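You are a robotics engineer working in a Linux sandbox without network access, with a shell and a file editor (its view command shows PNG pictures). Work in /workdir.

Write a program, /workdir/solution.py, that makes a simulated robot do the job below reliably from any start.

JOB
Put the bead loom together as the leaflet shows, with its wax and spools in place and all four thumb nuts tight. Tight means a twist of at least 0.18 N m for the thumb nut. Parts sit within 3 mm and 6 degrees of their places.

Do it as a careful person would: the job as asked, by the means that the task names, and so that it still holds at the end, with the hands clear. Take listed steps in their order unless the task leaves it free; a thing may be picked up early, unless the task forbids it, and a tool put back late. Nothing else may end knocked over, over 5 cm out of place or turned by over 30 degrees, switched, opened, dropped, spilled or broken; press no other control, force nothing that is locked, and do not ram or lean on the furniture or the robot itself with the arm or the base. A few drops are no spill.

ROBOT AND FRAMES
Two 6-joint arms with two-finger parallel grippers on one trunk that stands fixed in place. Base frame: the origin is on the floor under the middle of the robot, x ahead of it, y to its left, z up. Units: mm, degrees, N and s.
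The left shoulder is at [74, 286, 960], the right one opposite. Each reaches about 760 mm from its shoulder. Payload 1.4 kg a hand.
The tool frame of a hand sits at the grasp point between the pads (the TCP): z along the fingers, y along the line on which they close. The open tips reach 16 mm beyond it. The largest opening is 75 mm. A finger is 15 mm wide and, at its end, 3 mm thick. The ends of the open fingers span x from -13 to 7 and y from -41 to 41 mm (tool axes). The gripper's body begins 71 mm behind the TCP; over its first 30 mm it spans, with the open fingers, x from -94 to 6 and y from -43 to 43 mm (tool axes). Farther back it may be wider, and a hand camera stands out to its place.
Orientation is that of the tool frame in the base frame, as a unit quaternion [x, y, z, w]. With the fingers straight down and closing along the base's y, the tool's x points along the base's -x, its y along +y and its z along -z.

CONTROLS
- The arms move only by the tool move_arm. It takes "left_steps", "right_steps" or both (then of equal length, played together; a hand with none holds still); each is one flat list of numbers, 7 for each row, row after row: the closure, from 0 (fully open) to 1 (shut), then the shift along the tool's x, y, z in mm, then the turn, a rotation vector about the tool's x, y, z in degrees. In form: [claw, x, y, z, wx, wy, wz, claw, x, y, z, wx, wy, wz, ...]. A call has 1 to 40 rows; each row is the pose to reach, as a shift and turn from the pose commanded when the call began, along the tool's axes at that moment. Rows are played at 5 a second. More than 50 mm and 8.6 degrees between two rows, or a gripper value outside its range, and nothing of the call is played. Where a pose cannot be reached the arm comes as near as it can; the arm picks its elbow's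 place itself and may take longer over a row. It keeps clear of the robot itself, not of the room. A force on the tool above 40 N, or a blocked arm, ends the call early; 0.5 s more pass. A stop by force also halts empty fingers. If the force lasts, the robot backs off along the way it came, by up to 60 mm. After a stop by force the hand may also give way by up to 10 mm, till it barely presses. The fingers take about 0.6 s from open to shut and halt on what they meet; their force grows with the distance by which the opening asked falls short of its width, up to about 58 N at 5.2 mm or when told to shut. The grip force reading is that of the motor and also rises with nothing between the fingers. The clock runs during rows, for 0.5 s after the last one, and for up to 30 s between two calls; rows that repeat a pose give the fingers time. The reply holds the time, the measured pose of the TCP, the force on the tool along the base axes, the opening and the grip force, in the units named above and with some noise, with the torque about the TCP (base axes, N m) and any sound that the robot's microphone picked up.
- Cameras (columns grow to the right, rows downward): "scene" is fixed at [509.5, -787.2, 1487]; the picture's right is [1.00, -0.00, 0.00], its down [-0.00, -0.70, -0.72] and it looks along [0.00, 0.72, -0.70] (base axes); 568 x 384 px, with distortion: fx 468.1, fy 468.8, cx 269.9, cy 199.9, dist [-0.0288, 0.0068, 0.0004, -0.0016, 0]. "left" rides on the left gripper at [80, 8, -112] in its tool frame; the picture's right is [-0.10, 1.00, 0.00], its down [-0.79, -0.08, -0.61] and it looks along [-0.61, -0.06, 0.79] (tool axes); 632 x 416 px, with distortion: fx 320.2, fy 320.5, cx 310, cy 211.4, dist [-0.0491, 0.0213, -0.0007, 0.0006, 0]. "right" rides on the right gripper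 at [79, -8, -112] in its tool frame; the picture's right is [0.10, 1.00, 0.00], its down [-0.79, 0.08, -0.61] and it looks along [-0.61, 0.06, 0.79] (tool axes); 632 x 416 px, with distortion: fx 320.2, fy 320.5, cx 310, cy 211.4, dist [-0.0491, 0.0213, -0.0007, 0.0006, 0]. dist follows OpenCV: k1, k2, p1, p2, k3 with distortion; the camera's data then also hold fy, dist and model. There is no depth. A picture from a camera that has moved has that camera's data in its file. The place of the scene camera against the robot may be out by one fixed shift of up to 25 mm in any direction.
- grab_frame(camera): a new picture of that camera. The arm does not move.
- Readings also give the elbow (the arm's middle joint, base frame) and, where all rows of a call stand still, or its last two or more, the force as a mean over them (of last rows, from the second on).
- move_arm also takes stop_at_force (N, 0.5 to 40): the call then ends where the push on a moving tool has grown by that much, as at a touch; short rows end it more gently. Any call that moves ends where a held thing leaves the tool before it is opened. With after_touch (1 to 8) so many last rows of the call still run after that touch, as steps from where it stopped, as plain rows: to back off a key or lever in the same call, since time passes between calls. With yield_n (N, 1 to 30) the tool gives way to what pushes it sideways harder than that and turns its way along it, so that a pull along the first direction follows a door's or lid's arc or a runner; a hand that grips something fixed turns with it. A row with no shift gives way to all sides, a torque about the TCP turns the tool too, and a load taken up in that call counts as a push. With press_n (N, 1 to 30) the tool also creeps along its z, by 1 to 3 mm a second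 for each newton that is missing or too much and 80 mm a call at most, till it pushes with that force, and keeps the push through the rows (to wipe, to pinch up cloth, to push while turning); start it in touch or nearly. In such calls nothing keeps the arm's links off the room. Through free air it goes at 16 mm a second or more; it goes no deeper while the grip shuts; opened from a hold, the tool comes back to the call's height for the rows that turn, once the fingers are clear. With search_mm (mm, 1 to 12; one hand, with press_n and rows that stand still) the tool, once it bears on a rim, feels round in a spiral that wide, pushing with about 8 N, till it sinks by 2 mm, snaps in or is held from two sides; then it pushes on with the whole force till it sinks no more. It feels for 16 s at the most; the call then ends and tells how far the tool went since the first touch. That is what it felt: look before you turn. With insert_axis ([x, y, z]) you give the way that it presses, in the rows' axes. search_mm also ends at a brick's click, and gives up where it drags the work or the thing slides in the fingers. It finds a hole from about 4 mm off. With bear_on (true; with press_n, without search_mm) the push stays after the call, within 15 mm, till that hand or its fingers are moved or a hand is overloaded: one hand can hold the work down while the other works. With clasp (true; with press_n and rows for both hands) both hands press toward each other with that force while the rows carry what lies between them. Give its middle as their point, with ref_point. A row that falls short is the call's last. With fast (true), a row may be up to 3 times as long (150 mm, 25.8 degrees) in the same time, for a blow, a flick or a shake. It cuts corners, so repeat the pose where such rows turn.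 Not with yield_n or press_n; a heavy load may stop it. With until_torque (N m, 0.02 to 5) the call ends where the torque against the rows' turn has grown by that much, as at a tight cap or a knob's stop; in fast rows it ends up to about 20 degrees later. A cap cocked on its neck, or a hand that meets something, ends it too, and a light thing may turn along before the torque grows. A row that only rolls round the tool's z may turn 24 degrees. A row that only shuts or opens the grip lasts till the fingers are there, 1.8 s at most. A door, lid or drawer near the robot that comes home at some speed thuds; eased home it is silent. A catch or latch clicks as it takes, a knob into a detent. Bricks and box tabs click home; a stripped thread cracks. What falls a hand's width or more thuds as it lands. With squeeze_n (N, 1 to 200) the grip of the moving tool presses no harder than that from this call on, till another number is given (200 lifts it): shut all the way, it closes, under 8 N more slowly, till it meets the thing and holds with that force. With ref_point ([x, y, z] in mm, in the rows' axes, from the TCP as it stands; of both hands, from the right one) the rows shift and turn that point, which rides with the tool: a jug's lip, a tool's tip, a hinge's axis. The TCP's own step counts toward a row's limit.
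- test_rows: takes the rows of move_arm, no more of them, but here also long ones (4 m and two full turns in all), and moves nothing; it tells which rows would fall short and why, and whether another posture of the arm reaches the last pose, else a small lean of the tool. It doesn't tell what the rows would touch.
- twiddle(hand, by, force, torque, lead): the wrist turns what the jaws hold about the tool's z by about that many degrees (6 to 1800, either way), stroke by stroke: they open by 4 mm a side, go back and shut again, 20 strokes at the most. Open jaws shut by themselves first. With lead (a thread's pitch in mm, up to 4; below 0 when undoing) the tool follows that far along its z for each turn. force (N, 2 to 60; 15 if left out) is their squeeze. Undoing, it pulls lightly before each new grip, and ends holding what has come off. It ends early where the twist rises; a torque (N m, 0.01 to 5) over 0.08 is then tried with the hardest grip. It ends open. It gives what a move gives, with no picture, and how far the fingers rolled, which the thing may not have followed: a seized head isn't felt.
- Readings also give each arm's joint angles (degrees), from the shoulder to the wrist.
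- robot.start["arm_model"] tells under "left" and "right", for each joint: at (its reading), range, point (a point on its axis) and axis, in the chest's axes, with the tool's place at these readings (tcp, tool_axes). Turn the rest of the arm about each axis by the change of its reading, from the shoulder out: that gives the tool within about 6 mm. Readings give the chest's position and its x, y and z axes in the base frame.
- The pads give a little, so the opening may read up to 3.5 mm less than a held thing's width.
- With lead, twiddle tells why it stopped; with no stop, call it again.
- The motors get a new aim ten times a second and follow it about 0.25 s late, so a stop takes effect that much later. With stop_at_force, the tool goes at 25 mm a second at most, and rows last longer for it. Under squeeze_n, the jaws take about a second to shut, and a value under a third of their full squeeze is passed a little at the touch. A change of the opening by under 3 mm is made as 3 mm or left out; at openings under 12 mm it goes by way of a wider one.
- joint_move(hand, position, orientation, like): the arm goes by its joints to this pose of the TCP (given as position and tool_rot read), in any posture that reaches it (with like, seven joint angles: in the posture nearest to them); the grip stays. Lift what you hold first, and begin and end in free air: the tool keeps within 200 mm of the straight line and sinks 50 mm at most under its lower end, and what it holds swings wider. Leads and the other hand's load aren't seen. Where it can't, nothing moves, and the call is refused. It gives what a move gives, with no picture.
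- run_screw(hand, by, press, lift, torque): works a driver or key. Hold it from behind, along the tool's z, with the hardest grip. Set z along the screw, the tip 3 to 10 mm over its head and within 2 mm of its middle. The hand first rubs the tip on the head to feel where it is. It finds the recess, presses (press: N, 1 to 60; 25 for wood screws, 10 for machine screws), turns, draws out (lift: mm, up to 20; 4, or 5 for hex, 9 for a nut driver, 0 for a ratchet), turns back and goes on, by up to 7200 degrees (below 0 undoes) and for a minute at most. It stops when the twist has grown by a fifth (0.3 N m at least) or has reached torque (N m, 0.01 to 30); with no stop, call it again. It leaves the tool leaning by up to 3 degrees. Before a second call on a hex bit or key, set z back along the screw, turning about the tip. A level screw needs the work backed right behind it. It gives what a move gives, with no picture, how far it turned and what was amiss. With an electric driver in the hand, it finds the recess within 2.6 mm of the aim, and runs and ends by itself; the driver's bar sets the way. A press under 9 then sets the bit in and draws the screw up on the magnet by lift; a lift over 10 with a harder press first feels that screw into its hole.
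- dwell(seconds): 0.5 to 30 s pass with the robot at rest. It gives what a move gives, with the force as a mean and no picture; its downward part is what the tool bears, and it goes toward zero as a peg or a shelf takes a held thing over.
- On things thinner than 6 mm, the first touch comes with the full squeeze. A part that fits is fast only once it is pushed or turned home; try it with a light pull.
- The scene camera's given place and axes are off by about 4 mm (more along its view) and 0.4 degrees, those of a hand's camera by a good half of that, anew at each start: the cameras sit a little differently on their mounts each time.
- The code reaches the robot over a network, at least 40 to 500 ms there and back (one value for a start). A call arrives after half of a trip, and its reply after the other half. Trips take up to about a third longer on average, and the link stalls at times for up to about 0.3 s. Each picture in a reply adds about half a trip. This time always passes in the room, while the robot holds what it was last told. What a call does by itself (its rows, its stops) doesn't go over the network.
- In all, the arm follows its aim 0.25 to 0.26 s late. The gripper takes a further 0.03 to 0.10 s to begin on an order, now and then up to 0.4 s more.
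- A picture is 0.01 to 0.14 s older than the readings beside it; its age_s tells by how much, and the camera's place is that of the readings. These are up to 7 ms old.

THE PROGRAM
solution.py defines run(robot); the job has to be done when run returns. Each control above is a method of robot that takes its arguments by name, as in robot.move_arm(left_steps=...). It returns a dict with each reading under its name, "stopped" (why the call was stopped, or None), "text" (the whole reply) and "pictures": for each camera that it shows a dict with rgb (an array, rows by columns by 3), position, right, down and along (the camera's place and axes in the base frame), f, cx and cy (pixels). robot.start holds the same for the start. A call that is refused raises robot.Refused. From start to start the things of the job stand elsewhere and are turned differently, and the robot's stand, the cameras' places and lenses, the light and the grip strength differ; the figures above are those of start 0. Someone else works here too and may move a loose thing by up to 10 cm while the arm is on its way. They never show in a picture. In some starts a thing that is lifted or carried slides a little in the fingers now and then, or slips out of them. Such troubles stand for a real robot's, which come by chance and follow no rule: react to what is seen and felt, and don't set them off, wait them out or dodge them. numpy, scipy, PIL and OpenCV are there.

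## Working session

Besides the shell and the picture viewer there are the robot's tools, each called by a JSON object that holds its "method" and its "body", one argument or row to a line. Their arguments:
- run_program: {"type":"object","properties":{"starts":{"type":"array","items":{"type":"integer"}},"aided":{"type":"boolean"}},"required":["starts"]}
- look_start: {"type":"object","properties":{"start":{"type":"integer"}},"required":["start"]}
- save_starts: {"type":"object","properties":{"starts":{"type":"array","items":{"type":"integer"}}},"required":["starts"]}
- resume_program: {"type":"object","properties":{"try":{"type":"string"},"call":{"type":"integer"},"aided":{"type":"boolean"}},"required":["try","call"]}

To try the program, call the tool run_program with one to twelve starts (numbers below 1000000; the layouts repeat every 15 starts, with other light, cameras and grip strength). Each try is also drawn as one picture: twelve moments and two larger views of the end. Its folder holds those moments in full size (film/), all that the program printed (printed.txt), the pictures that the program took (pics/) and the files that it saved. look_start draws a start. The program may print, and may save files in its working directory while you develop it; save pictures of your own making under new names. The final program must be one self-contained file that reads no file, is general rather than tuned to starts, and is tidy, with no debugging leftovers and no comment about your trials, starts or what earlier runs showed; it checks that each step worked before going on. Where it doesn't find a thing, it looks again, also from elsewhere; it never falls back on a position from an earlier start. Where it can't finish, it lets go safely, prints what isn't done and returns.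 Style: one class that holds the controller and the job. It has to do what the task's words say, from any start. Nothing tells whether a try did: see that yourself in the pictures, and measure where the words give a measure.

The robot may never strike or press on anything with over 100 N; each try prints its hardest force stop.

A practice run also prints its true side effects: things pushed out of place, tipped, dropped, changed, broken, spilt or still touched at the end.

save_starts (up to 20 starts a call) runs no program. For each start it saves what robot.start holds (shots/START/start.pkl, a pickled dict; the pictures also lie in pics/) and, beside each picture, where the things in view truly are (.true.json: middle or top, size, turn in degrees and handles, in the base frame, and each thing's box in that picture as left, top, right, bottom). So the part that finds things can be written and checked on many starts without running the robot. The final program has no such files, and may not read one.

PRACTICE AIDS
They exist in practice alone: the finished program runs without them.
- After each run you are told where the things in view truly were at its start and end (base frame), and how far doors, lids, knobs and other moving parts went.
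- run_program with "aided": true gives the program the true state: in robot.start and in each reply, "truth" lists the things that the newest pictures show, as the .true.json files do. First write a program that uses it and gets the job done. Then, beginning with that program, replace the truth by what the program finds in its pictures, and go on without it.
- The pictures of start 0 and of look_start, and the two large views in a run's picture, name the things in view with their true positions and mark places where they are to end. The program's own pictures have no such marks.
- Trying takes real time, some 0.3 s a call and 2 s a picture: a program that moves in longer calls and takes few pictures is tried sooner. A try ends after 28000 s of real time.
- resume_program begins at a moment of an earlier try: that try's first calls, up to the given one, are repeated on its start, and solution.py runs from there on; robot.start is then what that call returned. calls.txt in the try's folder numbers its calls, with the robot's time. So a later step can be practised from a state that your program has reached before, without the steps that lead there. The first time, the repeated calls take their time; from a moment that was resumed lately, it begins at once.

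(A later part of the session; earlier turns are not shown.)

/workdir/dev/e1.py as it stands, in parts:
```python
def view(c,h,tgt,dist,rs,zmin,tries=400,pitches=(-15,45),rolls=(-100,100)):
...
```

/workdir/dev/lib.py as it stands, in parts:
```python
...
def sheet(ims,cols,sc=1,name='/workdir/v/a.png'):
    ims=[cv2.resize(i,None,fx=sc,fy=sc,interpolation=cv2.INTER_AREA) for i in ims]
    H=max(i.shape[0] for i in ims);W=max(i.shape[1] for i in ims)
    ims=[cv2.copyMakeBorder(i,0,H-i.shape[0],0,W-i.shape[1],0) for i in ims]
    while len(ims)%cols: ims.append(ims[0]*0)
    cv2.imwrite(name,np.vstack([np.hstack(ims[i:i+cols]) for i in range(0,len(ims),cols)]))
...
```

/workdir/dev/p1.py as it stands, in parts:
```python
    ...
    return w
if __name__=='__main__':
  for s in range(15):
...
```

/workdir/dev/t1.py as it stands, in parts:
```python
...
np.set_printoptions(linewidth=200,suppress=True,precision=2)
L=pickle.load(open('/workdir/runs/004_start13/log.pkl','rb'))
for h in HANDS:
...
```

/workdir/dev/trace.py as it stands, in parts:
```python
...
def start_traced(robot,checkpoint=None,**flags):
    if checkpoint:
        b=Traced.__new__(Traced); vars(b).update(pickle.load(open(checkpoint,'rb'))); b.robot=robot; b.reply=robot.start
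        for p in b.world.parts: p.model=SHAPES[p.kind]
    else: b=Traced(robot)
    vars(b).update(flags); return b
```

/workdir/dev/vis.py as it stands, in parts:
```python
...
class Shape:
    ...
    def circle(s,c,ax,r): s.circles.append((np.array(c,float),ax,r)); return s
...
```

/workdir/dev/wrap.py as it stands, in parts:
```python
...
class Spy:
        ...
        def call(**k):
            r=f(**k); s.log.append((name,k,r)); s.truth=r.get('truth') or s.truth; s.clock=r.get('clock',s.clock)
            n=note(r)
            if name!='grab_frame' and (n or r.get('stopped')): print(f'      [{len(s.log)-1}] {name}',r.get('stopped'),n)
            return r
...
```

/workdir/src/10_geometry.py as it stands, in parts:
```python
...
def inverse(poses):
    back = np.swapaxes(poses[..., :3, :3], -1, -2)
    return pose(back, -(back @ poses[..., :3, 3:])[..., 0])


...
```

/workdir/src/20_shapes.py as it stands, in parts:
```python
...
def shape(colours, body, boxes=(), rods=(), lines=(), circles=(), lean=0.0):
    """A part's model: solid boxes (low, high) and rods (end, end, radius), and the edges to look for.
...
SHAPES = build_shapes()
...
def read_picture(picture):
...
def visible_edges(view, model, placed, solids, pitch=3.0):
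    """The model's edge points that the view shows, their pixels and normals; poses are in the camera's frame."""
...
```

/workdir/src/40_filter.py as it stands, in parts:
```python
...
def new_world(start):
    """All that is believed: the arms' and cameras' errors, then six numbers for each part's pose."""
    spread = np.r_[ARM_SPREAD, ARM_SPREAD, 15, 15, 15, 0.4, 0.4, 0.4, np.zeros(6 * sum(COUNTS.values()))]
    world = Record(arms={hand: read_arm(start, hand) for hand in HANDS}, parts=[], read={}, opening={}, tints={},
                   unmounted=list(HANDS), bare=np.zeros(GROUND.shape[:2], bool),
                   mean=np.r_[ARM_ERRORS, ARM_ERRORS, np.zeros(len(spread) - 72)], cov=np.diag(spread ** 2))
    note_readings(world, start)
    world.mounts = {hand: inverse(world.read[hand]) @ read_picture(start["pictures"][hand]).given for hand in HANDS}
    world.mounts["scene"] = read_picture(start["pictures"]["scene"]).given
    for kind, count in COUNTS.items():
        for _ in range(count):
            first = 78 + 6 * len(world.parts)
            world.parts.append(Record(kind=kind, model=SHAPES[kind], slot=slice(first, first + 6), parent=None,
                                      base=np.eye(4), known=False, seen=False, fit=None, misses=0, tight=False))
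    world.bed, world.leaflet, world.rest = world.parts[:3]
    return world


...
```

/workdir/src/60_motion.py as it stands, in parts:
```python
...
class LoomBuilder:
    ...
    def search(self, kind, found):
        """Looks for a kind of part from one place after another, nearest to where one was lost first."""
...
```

```bash
cd /workdir; cut -c1-230 $(ls -d runs/* | tail -1)/printed.txt | head -150
```

```text
[14 23s] SURVEY [('bed', 470, -129), ('rest', 470, 152), ('side', 656, -373), ('side', 618, -22), ('comb', 426, -572), ('comb', 401, -357), ('roller', 468, 182), ('roller', 471, 122), ('spool', 349, -483), ('spool', 536, -548), ('
[14 23s] CHECKPOINT wax
[14 23s] TAKE wax right cost 1.8 lean 26 grip [-7.  0. 26.] askew  at [ 611. -459.  740.] -> seat [0. 0.] true ([609.0, -461.0, 750.0], -80.0, 0)
[20 35s]   reached sid78 spo71 wax73 err [ 0.7  0.3 -0.9]
[23 39s]     load 0.76/126  in hand [ 0.2  0.1  3.9  0.1 -0.9 -0. ] rel [292.2 205.6  22.4] a0.5 bed None ([607.0, -461.0, 789.0], -80.0, 1)
[23 39s]   taken, width 31.2 ([607.0, -461.0, 789.0], -80.0, 1)
[25 44s]     load 0.75/126  in hand [-0.3  0.2  4.1  0.2 -0.3 -0. ] rel [ 4.3  0.9 32.8] a0.3 bed 0.63 ([469.0, -138.0, 800.0], -50.0, 1)
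[28 49s]     load 0.72/127  in hand [-0.6  0.1  4.2  0.1 -0.2  0. ] rel [-0.6 -1.5 10.7] a0.4 bed 0.65 ([468.0, -133.0, 778.0], -50.0, 1)
[30 52s]     load 0.70/127  in hand [-0.8  0.   4.3 -0.  -0.1  0. ] rel [ 0.1 -1.3 10.3] a0.5 bed 0.64 ([468.0, -133.0, 778.0], -50.0, 1)
[31 54s]       down shake 0.0 [-2.2  1.4  8.6] a0.6 F [1.7, -0.3, 2.4] ([472.0, -132.0, 777.0], -50.0, 0)
[32 55s]       down shake 0.0 [-2.3 -0.3  3.2] a0.4 F [-7.4, -3.3, 4.8] ([471.0, -132.0, 772.0], -50.0, 0)
[33 57s]       down shake 0.7 [-1.5 -0.3  1.3] a0.2 F [-1.5, -0.7, 3.3] ([471.0, -133.0, 770.0], -51.0, 0)
[34 57s]     load 0.71/124  in hand [-1.1  0.1  4.1 -0.   0.6  0. ] rel [-0.2  0.7  1.7] a0.3 bed 0.65 ([471.0, -133.0, 770.0], -51.0, 0)
[37 61s]   released bed64 res81 sid68 sid65 rol57 rol68 wax70 ([470.0, -133.0, 768.0], -52.0, 0) bed [([470.0, -133.0, 784.0], -102.0, 0)]
[37 61s] CHECKPOINT spool
[37 61s] TAKE spool right cost 1.0 lean 0 grip [-3.  0. 35.] askew  at [ 348. -483.  740.] -> seat [49.  0.] true ([348.0, -485.0, 760.0], 162.0, 0)
Setback: the spool isn't where it was.
[44 77s] CHECKPOINT spool
[44 77s] TAKE spool right cost 1.5 lean 10 grip [-2.  0. 36.] askew  at [ 534. -547.  740.] -> seat [49.  0.] true ([534.0, -549.0, 760.0], 95.0, 0)
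[51 88s]   reached sid73 com72 com81 spo70 nut71 nut71 err [ 0.2  1.  -0.8]
[54 92s]     load 0.68/109  in hand [-0.6 -0.   0.9 -0.2 -0.4 -0. ] rel [344.5 153.9  43.1] a1.1 bed None ([532.0, -549.0, 823.0], 97.0, 0)
[54 92s]   taken, width 25.8 ([532.0, -549.0, 823.0], 97.0, 0)
[56 96s]     load 0.71/109  in hand [-0.6  0.1  1.2 -0.  -0.6  0. ] rel [-1.5 -4.  51.7] a0.4 bed 0.73 ([456.0, -180.0, 831.0], 126.0, 1)
[60 103s]     load 0.70/109  in hand [-0.5  0.   1.3 -0.1 -0.8 -0. ] rel [-1.3  0.5 29.7] a0.2 bed 0.75 ([460.0, -181.0, 808.0], 126.0, 1)
[62 106s]     load 0.71/109  in hand [-0.5  0.1  1.3 -0.1 -0.9 -0. ] rel [-1.1 -1.2 28.4] a0.2 bed 0.75 ([459.0, -180.0, 807.0], 126.0, 1)
[64 109s]     load 0.71/109  in hand [-0.5  0.   1.4 -0.1 -0.9 -0. ] rel [-1.  -0.5 28.3] a0.1 bed 0.75 ([459.0, -180.0, 807.0], 126.0, 1)
[65 111s]       down shake 0.0 [-2.1  0.7 25.2] a0.2 F [-0.4, -0.2, 0.8] ([461.0, -180.0, 804.0], 126.0, 1)
[66 112s]       down shake 0.0 [-1.7  0.5 19.6] a0.2 F [-1.7, -0.3, 1.8] ([460.0, -180.0, 799.0], 126.0, 1)
[67 114s]       down shake 0.7 [-1.  -1.1 13.9] a0.2 F [0.4, 0.7, 1.4] ([459.0, -181.0, 793.0], 126.0, 1)
[68 114s]     load 0.70/109  in hand [-0.5  0.   1.8 -0.1 -1.3 -0. ] rel [-0.5 -1.  14.5] a0.2 bed 0.75 ([459.0, -181.0, 793.0], 126.0, 1)
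[69 116s]       down shake 0.0 [-0.8 -0.3 14.2] a0.0 F [0.0, -0.2, 1.3] ([460.0, -181.0, 792.0], 126.0, 1)
[70 116s]     load 0.70/109  in hand [-0.4  0.   1.9 -0.1 -1.4 -0. ] rel [-1.1 -0.2 14.2] a0.1 bed 0.76 ([460.0, -181.0, 792.0], 126.0, 1)
[71 118s]       down shake 0.0 [-0.4 -0.  -0.1] a0.3 F [-1.0, 0.2, -0.3] ([459.0, -181.0, 778.0], 126.0, 1)
[72 118s]     load 0.69/109  in hand [-0.1  0.1  1.7  0.  -1.8  0. ] rel [-1.  -0.5 -0.1] a0.6 bed 0.75 ([459.0, -181.0, 778.0], 126.0, 1)
[75 122s]   released bed74 res77 sid73 rol53 spo71 wax62 nut73 nut68 ([460.0, -181.0, 778.0], 126.0, 0) bed [([470.0, -133.0, 784.0], -102.0, 0)]
[75 122s] CHECKPOINT spool
[79 130s] TAKE spool right cost 1.2 lean 0 grip [-3.  0. 35.] askew  at [ 437. -446.  740.] -> seat [-49.   0.] true ([437.0, -449.0, 760.0], 158.0, 0)
[86 142s]   reached sid58 com78 com56 spo68 nut67 err [-0.3  0.1  0.7]
[89 147s]     load 0.75/113  in hand [ 1.4  0.1  0.3  0.2 -0.9  0. ] rel [366.5  33.   44.5] a1.0 bed None ([435.0, -448.0, 823.0], 158.0, 1)
[89 147s]   taken, width 26.2 ([435.0, -448.0, 823.0], 158.0, 1)
[91 151s]     load 0.74/115  in hand [ 1.8  0.3  0.2  0.4 -1.5  0. ] rel [-2.5  0.5 50.6] a0.6 bed 0.69 ([480.0, -82.0, 830.0], -160.0, 1)
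[94 156s]     load 0.74/115  in hand [ 1.9  0.4  0.2  0.5 -1.5  0. ] rel [ 1.1 -0.4 28.4] a0.3 bed 0.71 ([479.0, -86.0, 807.0], -160.0, 2)
[95 158s]       down shake 0.0 [ 0.3 -0.6 27.2] a0.3 F [-3.0, -2.5, 0.5] ([479.0, -85.0, 807.0], -160.0, 2)
[96 160s]       down shake 0.0 [-1.5  2.2 20.7] a0.7 F [0.3, -0.2, 1.0] ([482.0, -84.0, 800.0], -160.0, 2)
[97 162s]       down shake 0.7 [-0.1  1.1 18.5] a0.4 F [-3.6, -1.8, 0.2] ([481.0, -85.0, 798.0], -160.0, 1)
[98 164s]       down shake 1.2 [-0.4  0.6 13.3] a0.3 F [-2.1, -0.6, 0.3] ([481.0, -85.0, 792.0], -160.0, 1)
[99 164s]     load 0.75/115  in hand [ 2.3  0.4  0.2  0.6 -2.   0. ] rel [ 0.6  1.8 13.6] a0.7 bed 0.70 ([481.0, -85.0, 792.0], -160.0, 1)
[100 165s]       down shake 0.0 [ 0.6  1.7 13.8] a0.6 F [-3.7, -1.5, 0.2] ([481.0, -85.0, 793.0], -160.0, 1)
[101 165s]     load 0.75/115  in hand [ 2.4  0.5  0.1  0.6 -2.2  0. ] rel [ 0.6  1.8 13.8] a0.7 bed 0.70 ([481.0, -85.0, 793.0], -160.0, 1)
[102 168s]       down shake 0.0 [1.5 2.3 2.1] a0.3 F [-9.5, -4.0, 1.6] ([481.0, -85.0, 782.0], -160.0, 1)
[103 170s]       down shake 0.7 [ 0.5  1.7 -0.1] a0.4 F [-1.4, -0.1, 0.0] ([481.0, -85.0, 779.0], -161.0, 1)
[104 170s]     load 0.76/114  in hand [ 2.9  0.5  0.   0.6 -2.9  0. ] rel [ 0.8  1.9 -0.2] a0.9 bed 0.69 ([481.0, -85.0, 779.0], -161.0, 1)
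[107 174s]   released bed71 sid82 com81 com82 spo70 spo68 wax63 nut67 nut70 nut71 ([481.0, -85.0, 778.0], -161.0, 0) bed [([470.0, -133.0, 784.0], -102.0, 0)]
[107 174s] CHECKPOINT side
[107 174s] TAKE side right cost 2.3 lean 38 grip [15.  0. 38.] askew [-0.  0.] at [ 656. -373.  740.] -> seat [ 0. 50.] true ([655.0, -377.0, 763.0], 16.0, 0)
[116 192s]   reached sid80 err [ 0.   0.4 -1.2]
[119 196s]     load 0.68/248  in hand [-0.7  0.2  3.6  0.1 -0.4 -0.4] rel [198.3 179.4  46.6] a61.6 bed None ([649.0, -375.0, 827.0], 16.0, 2)
[119 196s]   taken, width 17.5 ([649.0, -375.0, 827.0], 16.0, 2)
[121 198s]     load 0.55/249  in hand [ 0.9  0.7  3.6  0.5  1.  -0.5] rel [-1.4 -3.3 93.5] a3.0 bed 0.73 ([516.0, -145.0, 873.0], 77.0, 2)
[126 206s]     load 0.20/132 UNSEEN in hand [1.1 0.6 5.9 1.  2.3 0. ] rel [-1.5  1.8 83.5] a1.4 bed 0.76 ([520.0, -147.0, 861.0], 78.0, 1)
[131 214s]     load 0.23/123 UNSEEN in hand [1.1 0.6 5.9 1.  2.3 0. ] rel [ 0.8 -0.5 76.2] a0.2 bed 0.75 ([517.0, -149.0, 854.0], 77.0, 2)
[132 216s]       down shake 0.0 [ 0.  -0.3 75.4] a0.1 F [12.4, 0.4, -0.2] ([518.0, -149.0, 854.0], 77.0, 2)
[133 217s]       down shake 0.0 [ 0.3  0.9 73.6] a0.3 F [-4.0, -0.3, 2.2] ([518.0, -149.0, 853.0], 77.0, 2)
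[134 219s]       down shake 0.7 [ 0.   1.  71.4] a0.6 F [-0.9, 0.0, 2.5] ([518.0, -148.0, 851.0], 77.0, 1)
[135 222s]       down shake 1.2 [ 0.2  2.1 70.7] a0.9 F [-0.7, 0.9, 5.5] ([519.0, -148.0, 851.0], 77.0, 2)
[136 224s]       down shake 1.8 [-3.   2.3 70.8] a1.5 F [-0.2, -0.1, 3.5] ([520.0, -147.0, 851.0], 77.0, 2)
[136 224s]   LOWER FAILED
[139 226s]     load 0.16/122 UNSEEN in hand [1.1 0.6 5.9 1.  2.3 0.1] rel [-1.7 -0.  82.8] a1.1 bed 0.43 ([518.0, -148.0, 862.0], 77.0, 1)
[142 229s]     load 0.37/276  in hand [ 22.9  -0.3 -20.7  -0.1  14.2  -0.4] rel [-21.9   0.7  53.7] a11.8 bed 0.38 ([517.0, -150.0, 859.0], 77.0, 2)
[146 238s]     load 0.43/273  in hand [ 22.6  -0.5 -21.7  -0.3  15.2  -0.3] rel [ 0.   2.2 79.4] a0.9 bed 0.35 ([512.0, -180.0, 879.0], 78.0, 11)
[149 243s]     load 0.44/278  in hand [ 23.7  -0.6 -23.2  -0.4  15.9  -0.3] rel [-1.1  0.1 75.5] a1.0 bed 0.45 ([510.0, -180.0, 876.0], 77.0, 11)
[150 245s]       down shake 0.0 [-0.9  1.6 74.7] a0.5 F [0.6, 0.6, -1.2] ([511.0, -180.0, 875.0], 78.0, 12)
[151 246s]       down shake 0.0 [ 0.1  2.  65.7] a0.5 F [0.1, 0.2, -0.2] ([511.0, -182.0, 866.0], 78.0, 12)
[152 246s]     load 0.43/282  in hand [ 21.9  -0.7 -24.9  -0.5  15.2  -0.4] rel [ 1.2  1.9 63.7] a0.4 bed 0.26 ([511.0, -182.0, 866.0], 78.0, 12)
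[153 249s]       down shake 0.0 [-3.1  3.6 54.9] a1.1 F [-1.4, -1.6, 5.7] ([514.0, -181.0, 859.0], 77.0, 10)
[154 252s]       down shake 0.7 [-3.8  3.6 54.4] a1.5 F [-4.0, -0.4, 5.0] ([514.0, -181.0, 859.0], 77.0, 9)
[155 254s]       down shake 1.2 [-4.2  4.  54.6] a1.7 F [-5.8, -0.9, 7.6] ([514.0, -181.0, 859.0], 77.0, 10)
[156 256s]       down shake 1.8 [-4.4  4.2 55. ] a2.0 F [-2.1, -1.2, 8.5] ([514.0, -181.0, 859.0], 77.0, 10)
[156 256s]   LOWER FAILED
[159 259s]     load 0.22/118 UNSEEN in hand [ 21.9  -0.7 -24.8  -0.5  15.2  -0.4] rel [-3.7  4.2 84.6] a1.8 bed 0.25 ([514.0, -180.0, 887.0], 77.0, 10)
[162 263s]     load 0.42/281  in hand [ 24.8   0.2 -28.3   0.   16.2  -0.3] rel [-4.5  1.8 76.1] a0.9 bed 0.31 ([512.0, -182.0, 882.0], 77.0, 8)
[167 270s]     load 0.43/279  in hand [ 23.4  -0.1 -33.5   0.   20.   -0.4] rel [ 0.9  1.  71.6] a3.9 bed 0.41 ([508.0, -188.0, 883.0], 77.0, 9)
[169 274s]     load 0.55/219  in hand [ 21.9  -0.2 -31.    0.   23.6  -0.4] rel [ 3.4  0.7 80.1] a3.8 bed 0.66 ([507.0, -190.0, 887.0], 77.0, 13)
[170 276s]       down shake 0.0 [ 0.6  1.  75.8] a0.6 F [0.0, 0.8, -0.8] ([507.0, -190.0, 880.0], 78.0, 16)
[171 277s]       down shake 0.0 [-0.1  0.7 66.7] a0.8 F [0.5, 0.1, -0.3] ([507.0, -190.0, 871.0], 78.0, 16)
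[172 280s]       down shake 0.7 [-0.2 -0.3 63.6] a0.3 F [-2.9, 1.0, -1.3] ([506.0, -189.0, 867.0], 78.0, 17)
[173 280s]     load 0.51/231  in hand [ 20.5  -0.5 -32.1  -0.1  23.1  -0.4] rel [ 0.4 -1.  62.3] a0.6 bed 0.67 ([506.0, -189.0, 867.0], 78.0, 17)
[174 282s]       down shake 0.0 [-2.4  2.6 57.1] a1.2 F [-0.5, -2.5, 7.7] ([510.0, -190.0, 863.0], 77.0, 17)
[175 285s]       down shake 0.7 [-2.8  2.9 58. ] a1.9 F [-2.9, -2.6, 7.1] ([510.0, -190.0, 863.0], 76.0, 18)
[176 287s]       down shake 1.2 [-2.9  4.3 58.9] a2.3 F [-1.4, -2.8, 7.3] ([512.0, -191.0, 864.0], 77.0, 18)
[177 289s]       down shake 1.8 [-2.7  4.6 59. ] a2.3 F [3.3, -3.4, 6.4] ([512.0, -191.0, 864.0], 77.0, 18)
[177 289s]   LOWER FAILED
[180 292s]     load 0.54/220  in hand [ 15.7  -0.7 -35.4  -0.3  25.8  -0.4] rel [ 1.8  2.1 79.8] a1.1 bed None ([509.0, -189.0, 888.0], 77.0, 18)
[182 295s]     load 0.53/219  in hand [ 15.6  -0.8 -36.   -0.3  26.1  -0.4] rel [ 0.6  0.5 77.7] a0.4 bed None ([508.0, -190.0, 887.0], 77.0, 19)
[183 297s]       down shake 0.0 [ 0.1  2.6 75.7] a0.7 F [6.7, -2.3, -1.5] ([510.0, -190.0, 884.0], 77.0, 19)
[184 298s]       down shake 0.0 [ 0.3  2.9 66.9] a0.7 F [-0.2, -0.6, -0.2] ([510.0, -190.0, 876.0], 77.0, 19)
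[185 301s]       down shake 0.7 [-0.5  0.8 61.9] a0.3 F [1.5, 0.9, -1.4] ([509.0, -189.0, 871.0], 77.0, 19)
[186 301s]     load 0.53/224  in hand [ 14.9  -0.9 -35.   -0.4  25.8  -0.5] rel [ 0.7  2.4 62.5] a0.5 bed 0.71 ([509.0, -189.0, 871.0], 77.0, 19)
[187 304s]       down shake 0.0 [-0.3  4.  55.8] a1.3 F [-0.6, -2.6, 7.7] ([510.0, -190.0, 865.0], 76.0, 20)
[188 306s]       down shake 0.7 [-0.5  3.3 57.1] a1.8 F [-1.9, -2.1, 6.4] ([510.0, -190.0, 866.0], 77.0, 20)
[189 308s]       down shake 1.2 [-0.9  4.8 57. ] a1.9 F [-2.1, -2.3, 7.3] ([511.0, -190.0, 866.0], 77.0, 20)
[190 310s]       down shake 1.8 [-1.   5.2 57.1] a2.2 F [-3.5, -2.6, 8.2] ([511.0, -191.0, 866.0], 76.0, 21)
[190 310s]   LOWER FAILED
Setback: the side doesn't go into its place.
[193 316s]     load 0.57/197  in hand  rel [ 2.   4.8 24.5] a0.7 bed None ([503.0, -459.0, 814.0], 12.0, 19)
[197 324s]     load 0.49/225  in hand  rel [ 7.5 -0.6 19.4] a1.8 bed None ([509.0, -461.0, 810.0], 12.0, 21)
[201 331s]     load 0.53/224  in hand  rel [ 5.6 -2.1 17.9] a1.8 bed None ([509.0, -460.0, 809.0], 12.0, 20)
[205 338s]     load 0.61/198  in hand  rel [ 4.7 -2.7 14.9] a0.9 bed None ([509.0, -459.0, 809.0], 13.0, 20)
[206 340s]       down shake 0.0 [ 3.5 -2.6 12.1] a0.6 F [-0.2, 5.7, 30.8] ([510.0, -460.0, 809.0], 12.0, 20)
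[207 342s]       down shake 0.0 [ 2.3 -2.5  9.2] a0.3 F [-1.3, 6.8, 34.2] ([509.0, -460.0, 809.0], 12.0, 20)
[208 344s]       down shake 0.7 [ 2.5 -4.3  9.7] a0.9 F [-2.8, 6.4, 33.7] ([509.0, -462.0, 810.0], 12.0, 20)
      [209] move_arm stopped in row 3 (right hand): the force on the tool passed its limit at 40 N (the readings are from after the stop); the commanded pose is now the measured one ['stops so far: 1, the hardest at 40 N', 'stoppe
Setback: the arm was stopped.
      [210] move_arm None ['stops so far: 1, the hardest at 40 N']
      [211] move_arm None ['stops so far: 1, the hardest at 40 N']
      [212] move_arm None ['stops so far: 1, the hardest at 40 N']
      [213] move_arm None ['stops so far: 1, the hardest at 40 N']
[214 355s]     load 0.56/223  in hand  rel [ 2.2 -0.1 34.7] a0.8 bed None ([504.0, -463.0, 823.0], 11.0, 19)
      [215] move_arm None ['stops so far: 1, the hardest at 40 N']
      [216] move_arm None ['stops so far: 1, the hardest at 40 N']
      [217] move_arm None ['stops so far: 1, the hardest at 40 N']
[218 362s]     load 0.53/220  in hand  rel [ 5.7 -6.1 19.6] a1.6 bed None ([510.0, -466.0, 808.0], 12.0, 20)
      [219] move_arm None ['stops so far: 1, the hardest at 40 N']
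      [220] move_arm None ['stops so far: 1, the hardest at 40 N']
      [221] move_arm None ['stops so far: 1, the hardest at 40 N']
[222 370s]     load 0.57/208  in hand  rel [ 5.3 -5.  17.1] a1.3 bed None ([509.0, -465.0, 809.0], 13.0, 20)
      [223] move_arm None ['stops so far: 1, the hardest at 40 N']
      [224] move_arm None ['stops so far: 1, the hardest at 40 N']
      [225] move_arm None ['stops so far: 1, the hardest at 40 N']
[226 377s]     load 0.56/207  in hand  rel [ 4.2 -6.2 16.2] a1.6 bed None ([509.0, -466.0, 809.0], 13.0, 20)
      [227] move_arm None ['stops so far: 1, the hardest at 40 N']
[227 379s]       down shake 0.0 [ 3.1 -4.6 12.2] a1.2 F [-4.2, 0.7, 30.6] ([509.0, -466.0, 810.0], 13.0, 20)
      [228] move_arm None ['stops so far: 1, the hardest at 40 N']
[228 380s]       down shake 0.0 [ 2.7 -4.5 10.5] a1.2 F [-5.6, 1.4, 35.4] ([509.0, -466.0, 810.0], 13.0, 20)
      [229] move_arm stopped in row 6 (right hand): the force on the tool passed its limit at 40 N (the readings are from after the stop); the commanded pose is now the measured one ['stops so far: 2, the hardest at 40 N', 'stoppe
Setback: the arm was stopped.
      [230] move_arm None ['stops so far: 2, the hardest at 40 N']
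      [231] move_arm None ['stops so far: 2, the hardest at 40 N']
      [232] move_arm None ['stops so far: 2, the hardest at 40 N']
      [233] move_arm None ['stops so far: 2, the hardest at 40 N']
[234 391s]     load 0.58/196  in hand  rel [-0.6 -4.8 29.1] a1.2 bed None ([502.0, -467.0, 820.0], 12.0, 18)
      [235] move_arm None ['stops so far: 2, the hardest at 40 N']
      [236] move_arm None ['stops so far: 2, the hardest at 40 N']
      [237] move_arm None ['stops so far: 2, the hardest at 40 N']
[238 399s]     load 0.51/220  in hand  rel [ 1.8 -5.8 17.9] a1.2 bed None ([505.0, -468.0, 809.0], 12.0, 20)
      [239] move_arm None ['stops so far: 2, the hardest at 40 N']
      [240] move_arm None ['stops so far: 2, the hardest at 40 N']
      [241] move_arm None ['stops so far: 2, the hardest at 40 N']
[242 406s]     load 0.51/218  in hand  rel [ 2.2 -5.2 15.2] a0.8 bed None ([506.0, -468.0, 809.0], 12.0, 20)
      [243] move_arm None ['stops so far: 2, the hardest at 40 N']
```

```bash
cd /workdir && cat > dev/show.py <<'EOF'
"""show.py run call[,call..] [scale] [crop x0,y0,x1,y1] : pictures with the beliefs after each look"""
from lib import *
import os
def load_run(run):
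    d=[x for x in sorted(glob.glob('/workdir/runs/*')) if os.path.basename(x).startswith(run)][0]
    log,bel=pickle.load(open(d+'/log.pkl','rb'))
    first=open(d+'/printed.txt').read()
    import re
    m=re.search(r'RESUMED (\d+)',first); n0=int(m.group(1)) if m else 0
    return d,log,bel,n0
def picture(log,i,cam=None):
    name,k,r=log[i]; p=dict(r['pictures'][cam or k['camera']])
    if np.asarray(p['rgb']).ndim<3: p['rgb']=cv2.imdecode(p['rgb'],1)
    return p
def drawn(log,bel,i,k=2,draw=True):
    cam,C,parts=bel[i]; view=read_picture(picture(log,i,cam))
    im=cv2.resize(view.rgb[:,:,::-1],None,fx=k,fy=k,interpolation=cv2.INTER_CUBIC); back=inverse(C); S=[(SHAPES[p[0]],back@p[1]) for p in parts]
    for kind,P,seen,sup in parts if draw else []:
        _,px,_=visible_edges(view,SHAPES[kind],back@P,S,5.0)
        for u in px: cv2.circle(im,tuple(np.round(((u+.5)*k-.5)*16).astype(int)),18,(0,255,0) if seen else (255,0,255),-1,cv2.LINE_AA,4)
        if len(px): cv2.putText(im,kind+(' %.2f'%sup if sup else ''),tuple(np.maximum(px.min(0)*k,12).astype(int)),0,.5,(0,0,0),1,cv2.LINE_AA)
    return im
if __name__=='__main__':
    d,log,bel,n0=load_run(sys.argv[1]); ims=[]
    k=float(sys.argv[3]) if len(sys.argv)>3 else 1.4
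    for c in sys.argv[2].split(','):
        raw=c.endswith('r'); c=int(c.rstrip('r')); i=min(bel,key=lambda j:abs(j-(c-n0)+.1)); im=drawn(log,bel,i,k,not raw)
        if len(sys.argv)>4: x0,y0,x1,y1=[int(k*int(v)) for v in sys.argv[4].split(',')]; im=im[y0:y1,x0:x1].copy()
        cv2.putText(im,str(i+n0),(5,im.shape[0]-8),0,.7,(0,255,255),2); ims.append(im)
    sheet(ims,2 if len(ims)<=4 else 3)
EOF
sed -i "s/b.robot=robot; b.reply=robot.start\$/b.robot=robot; b.reply=robot.start; print('RESUMED',b.n0)/" dev/trace.py
cd dev && python3 show.py 012 119,121,125,142
```

```text
(no output)
```

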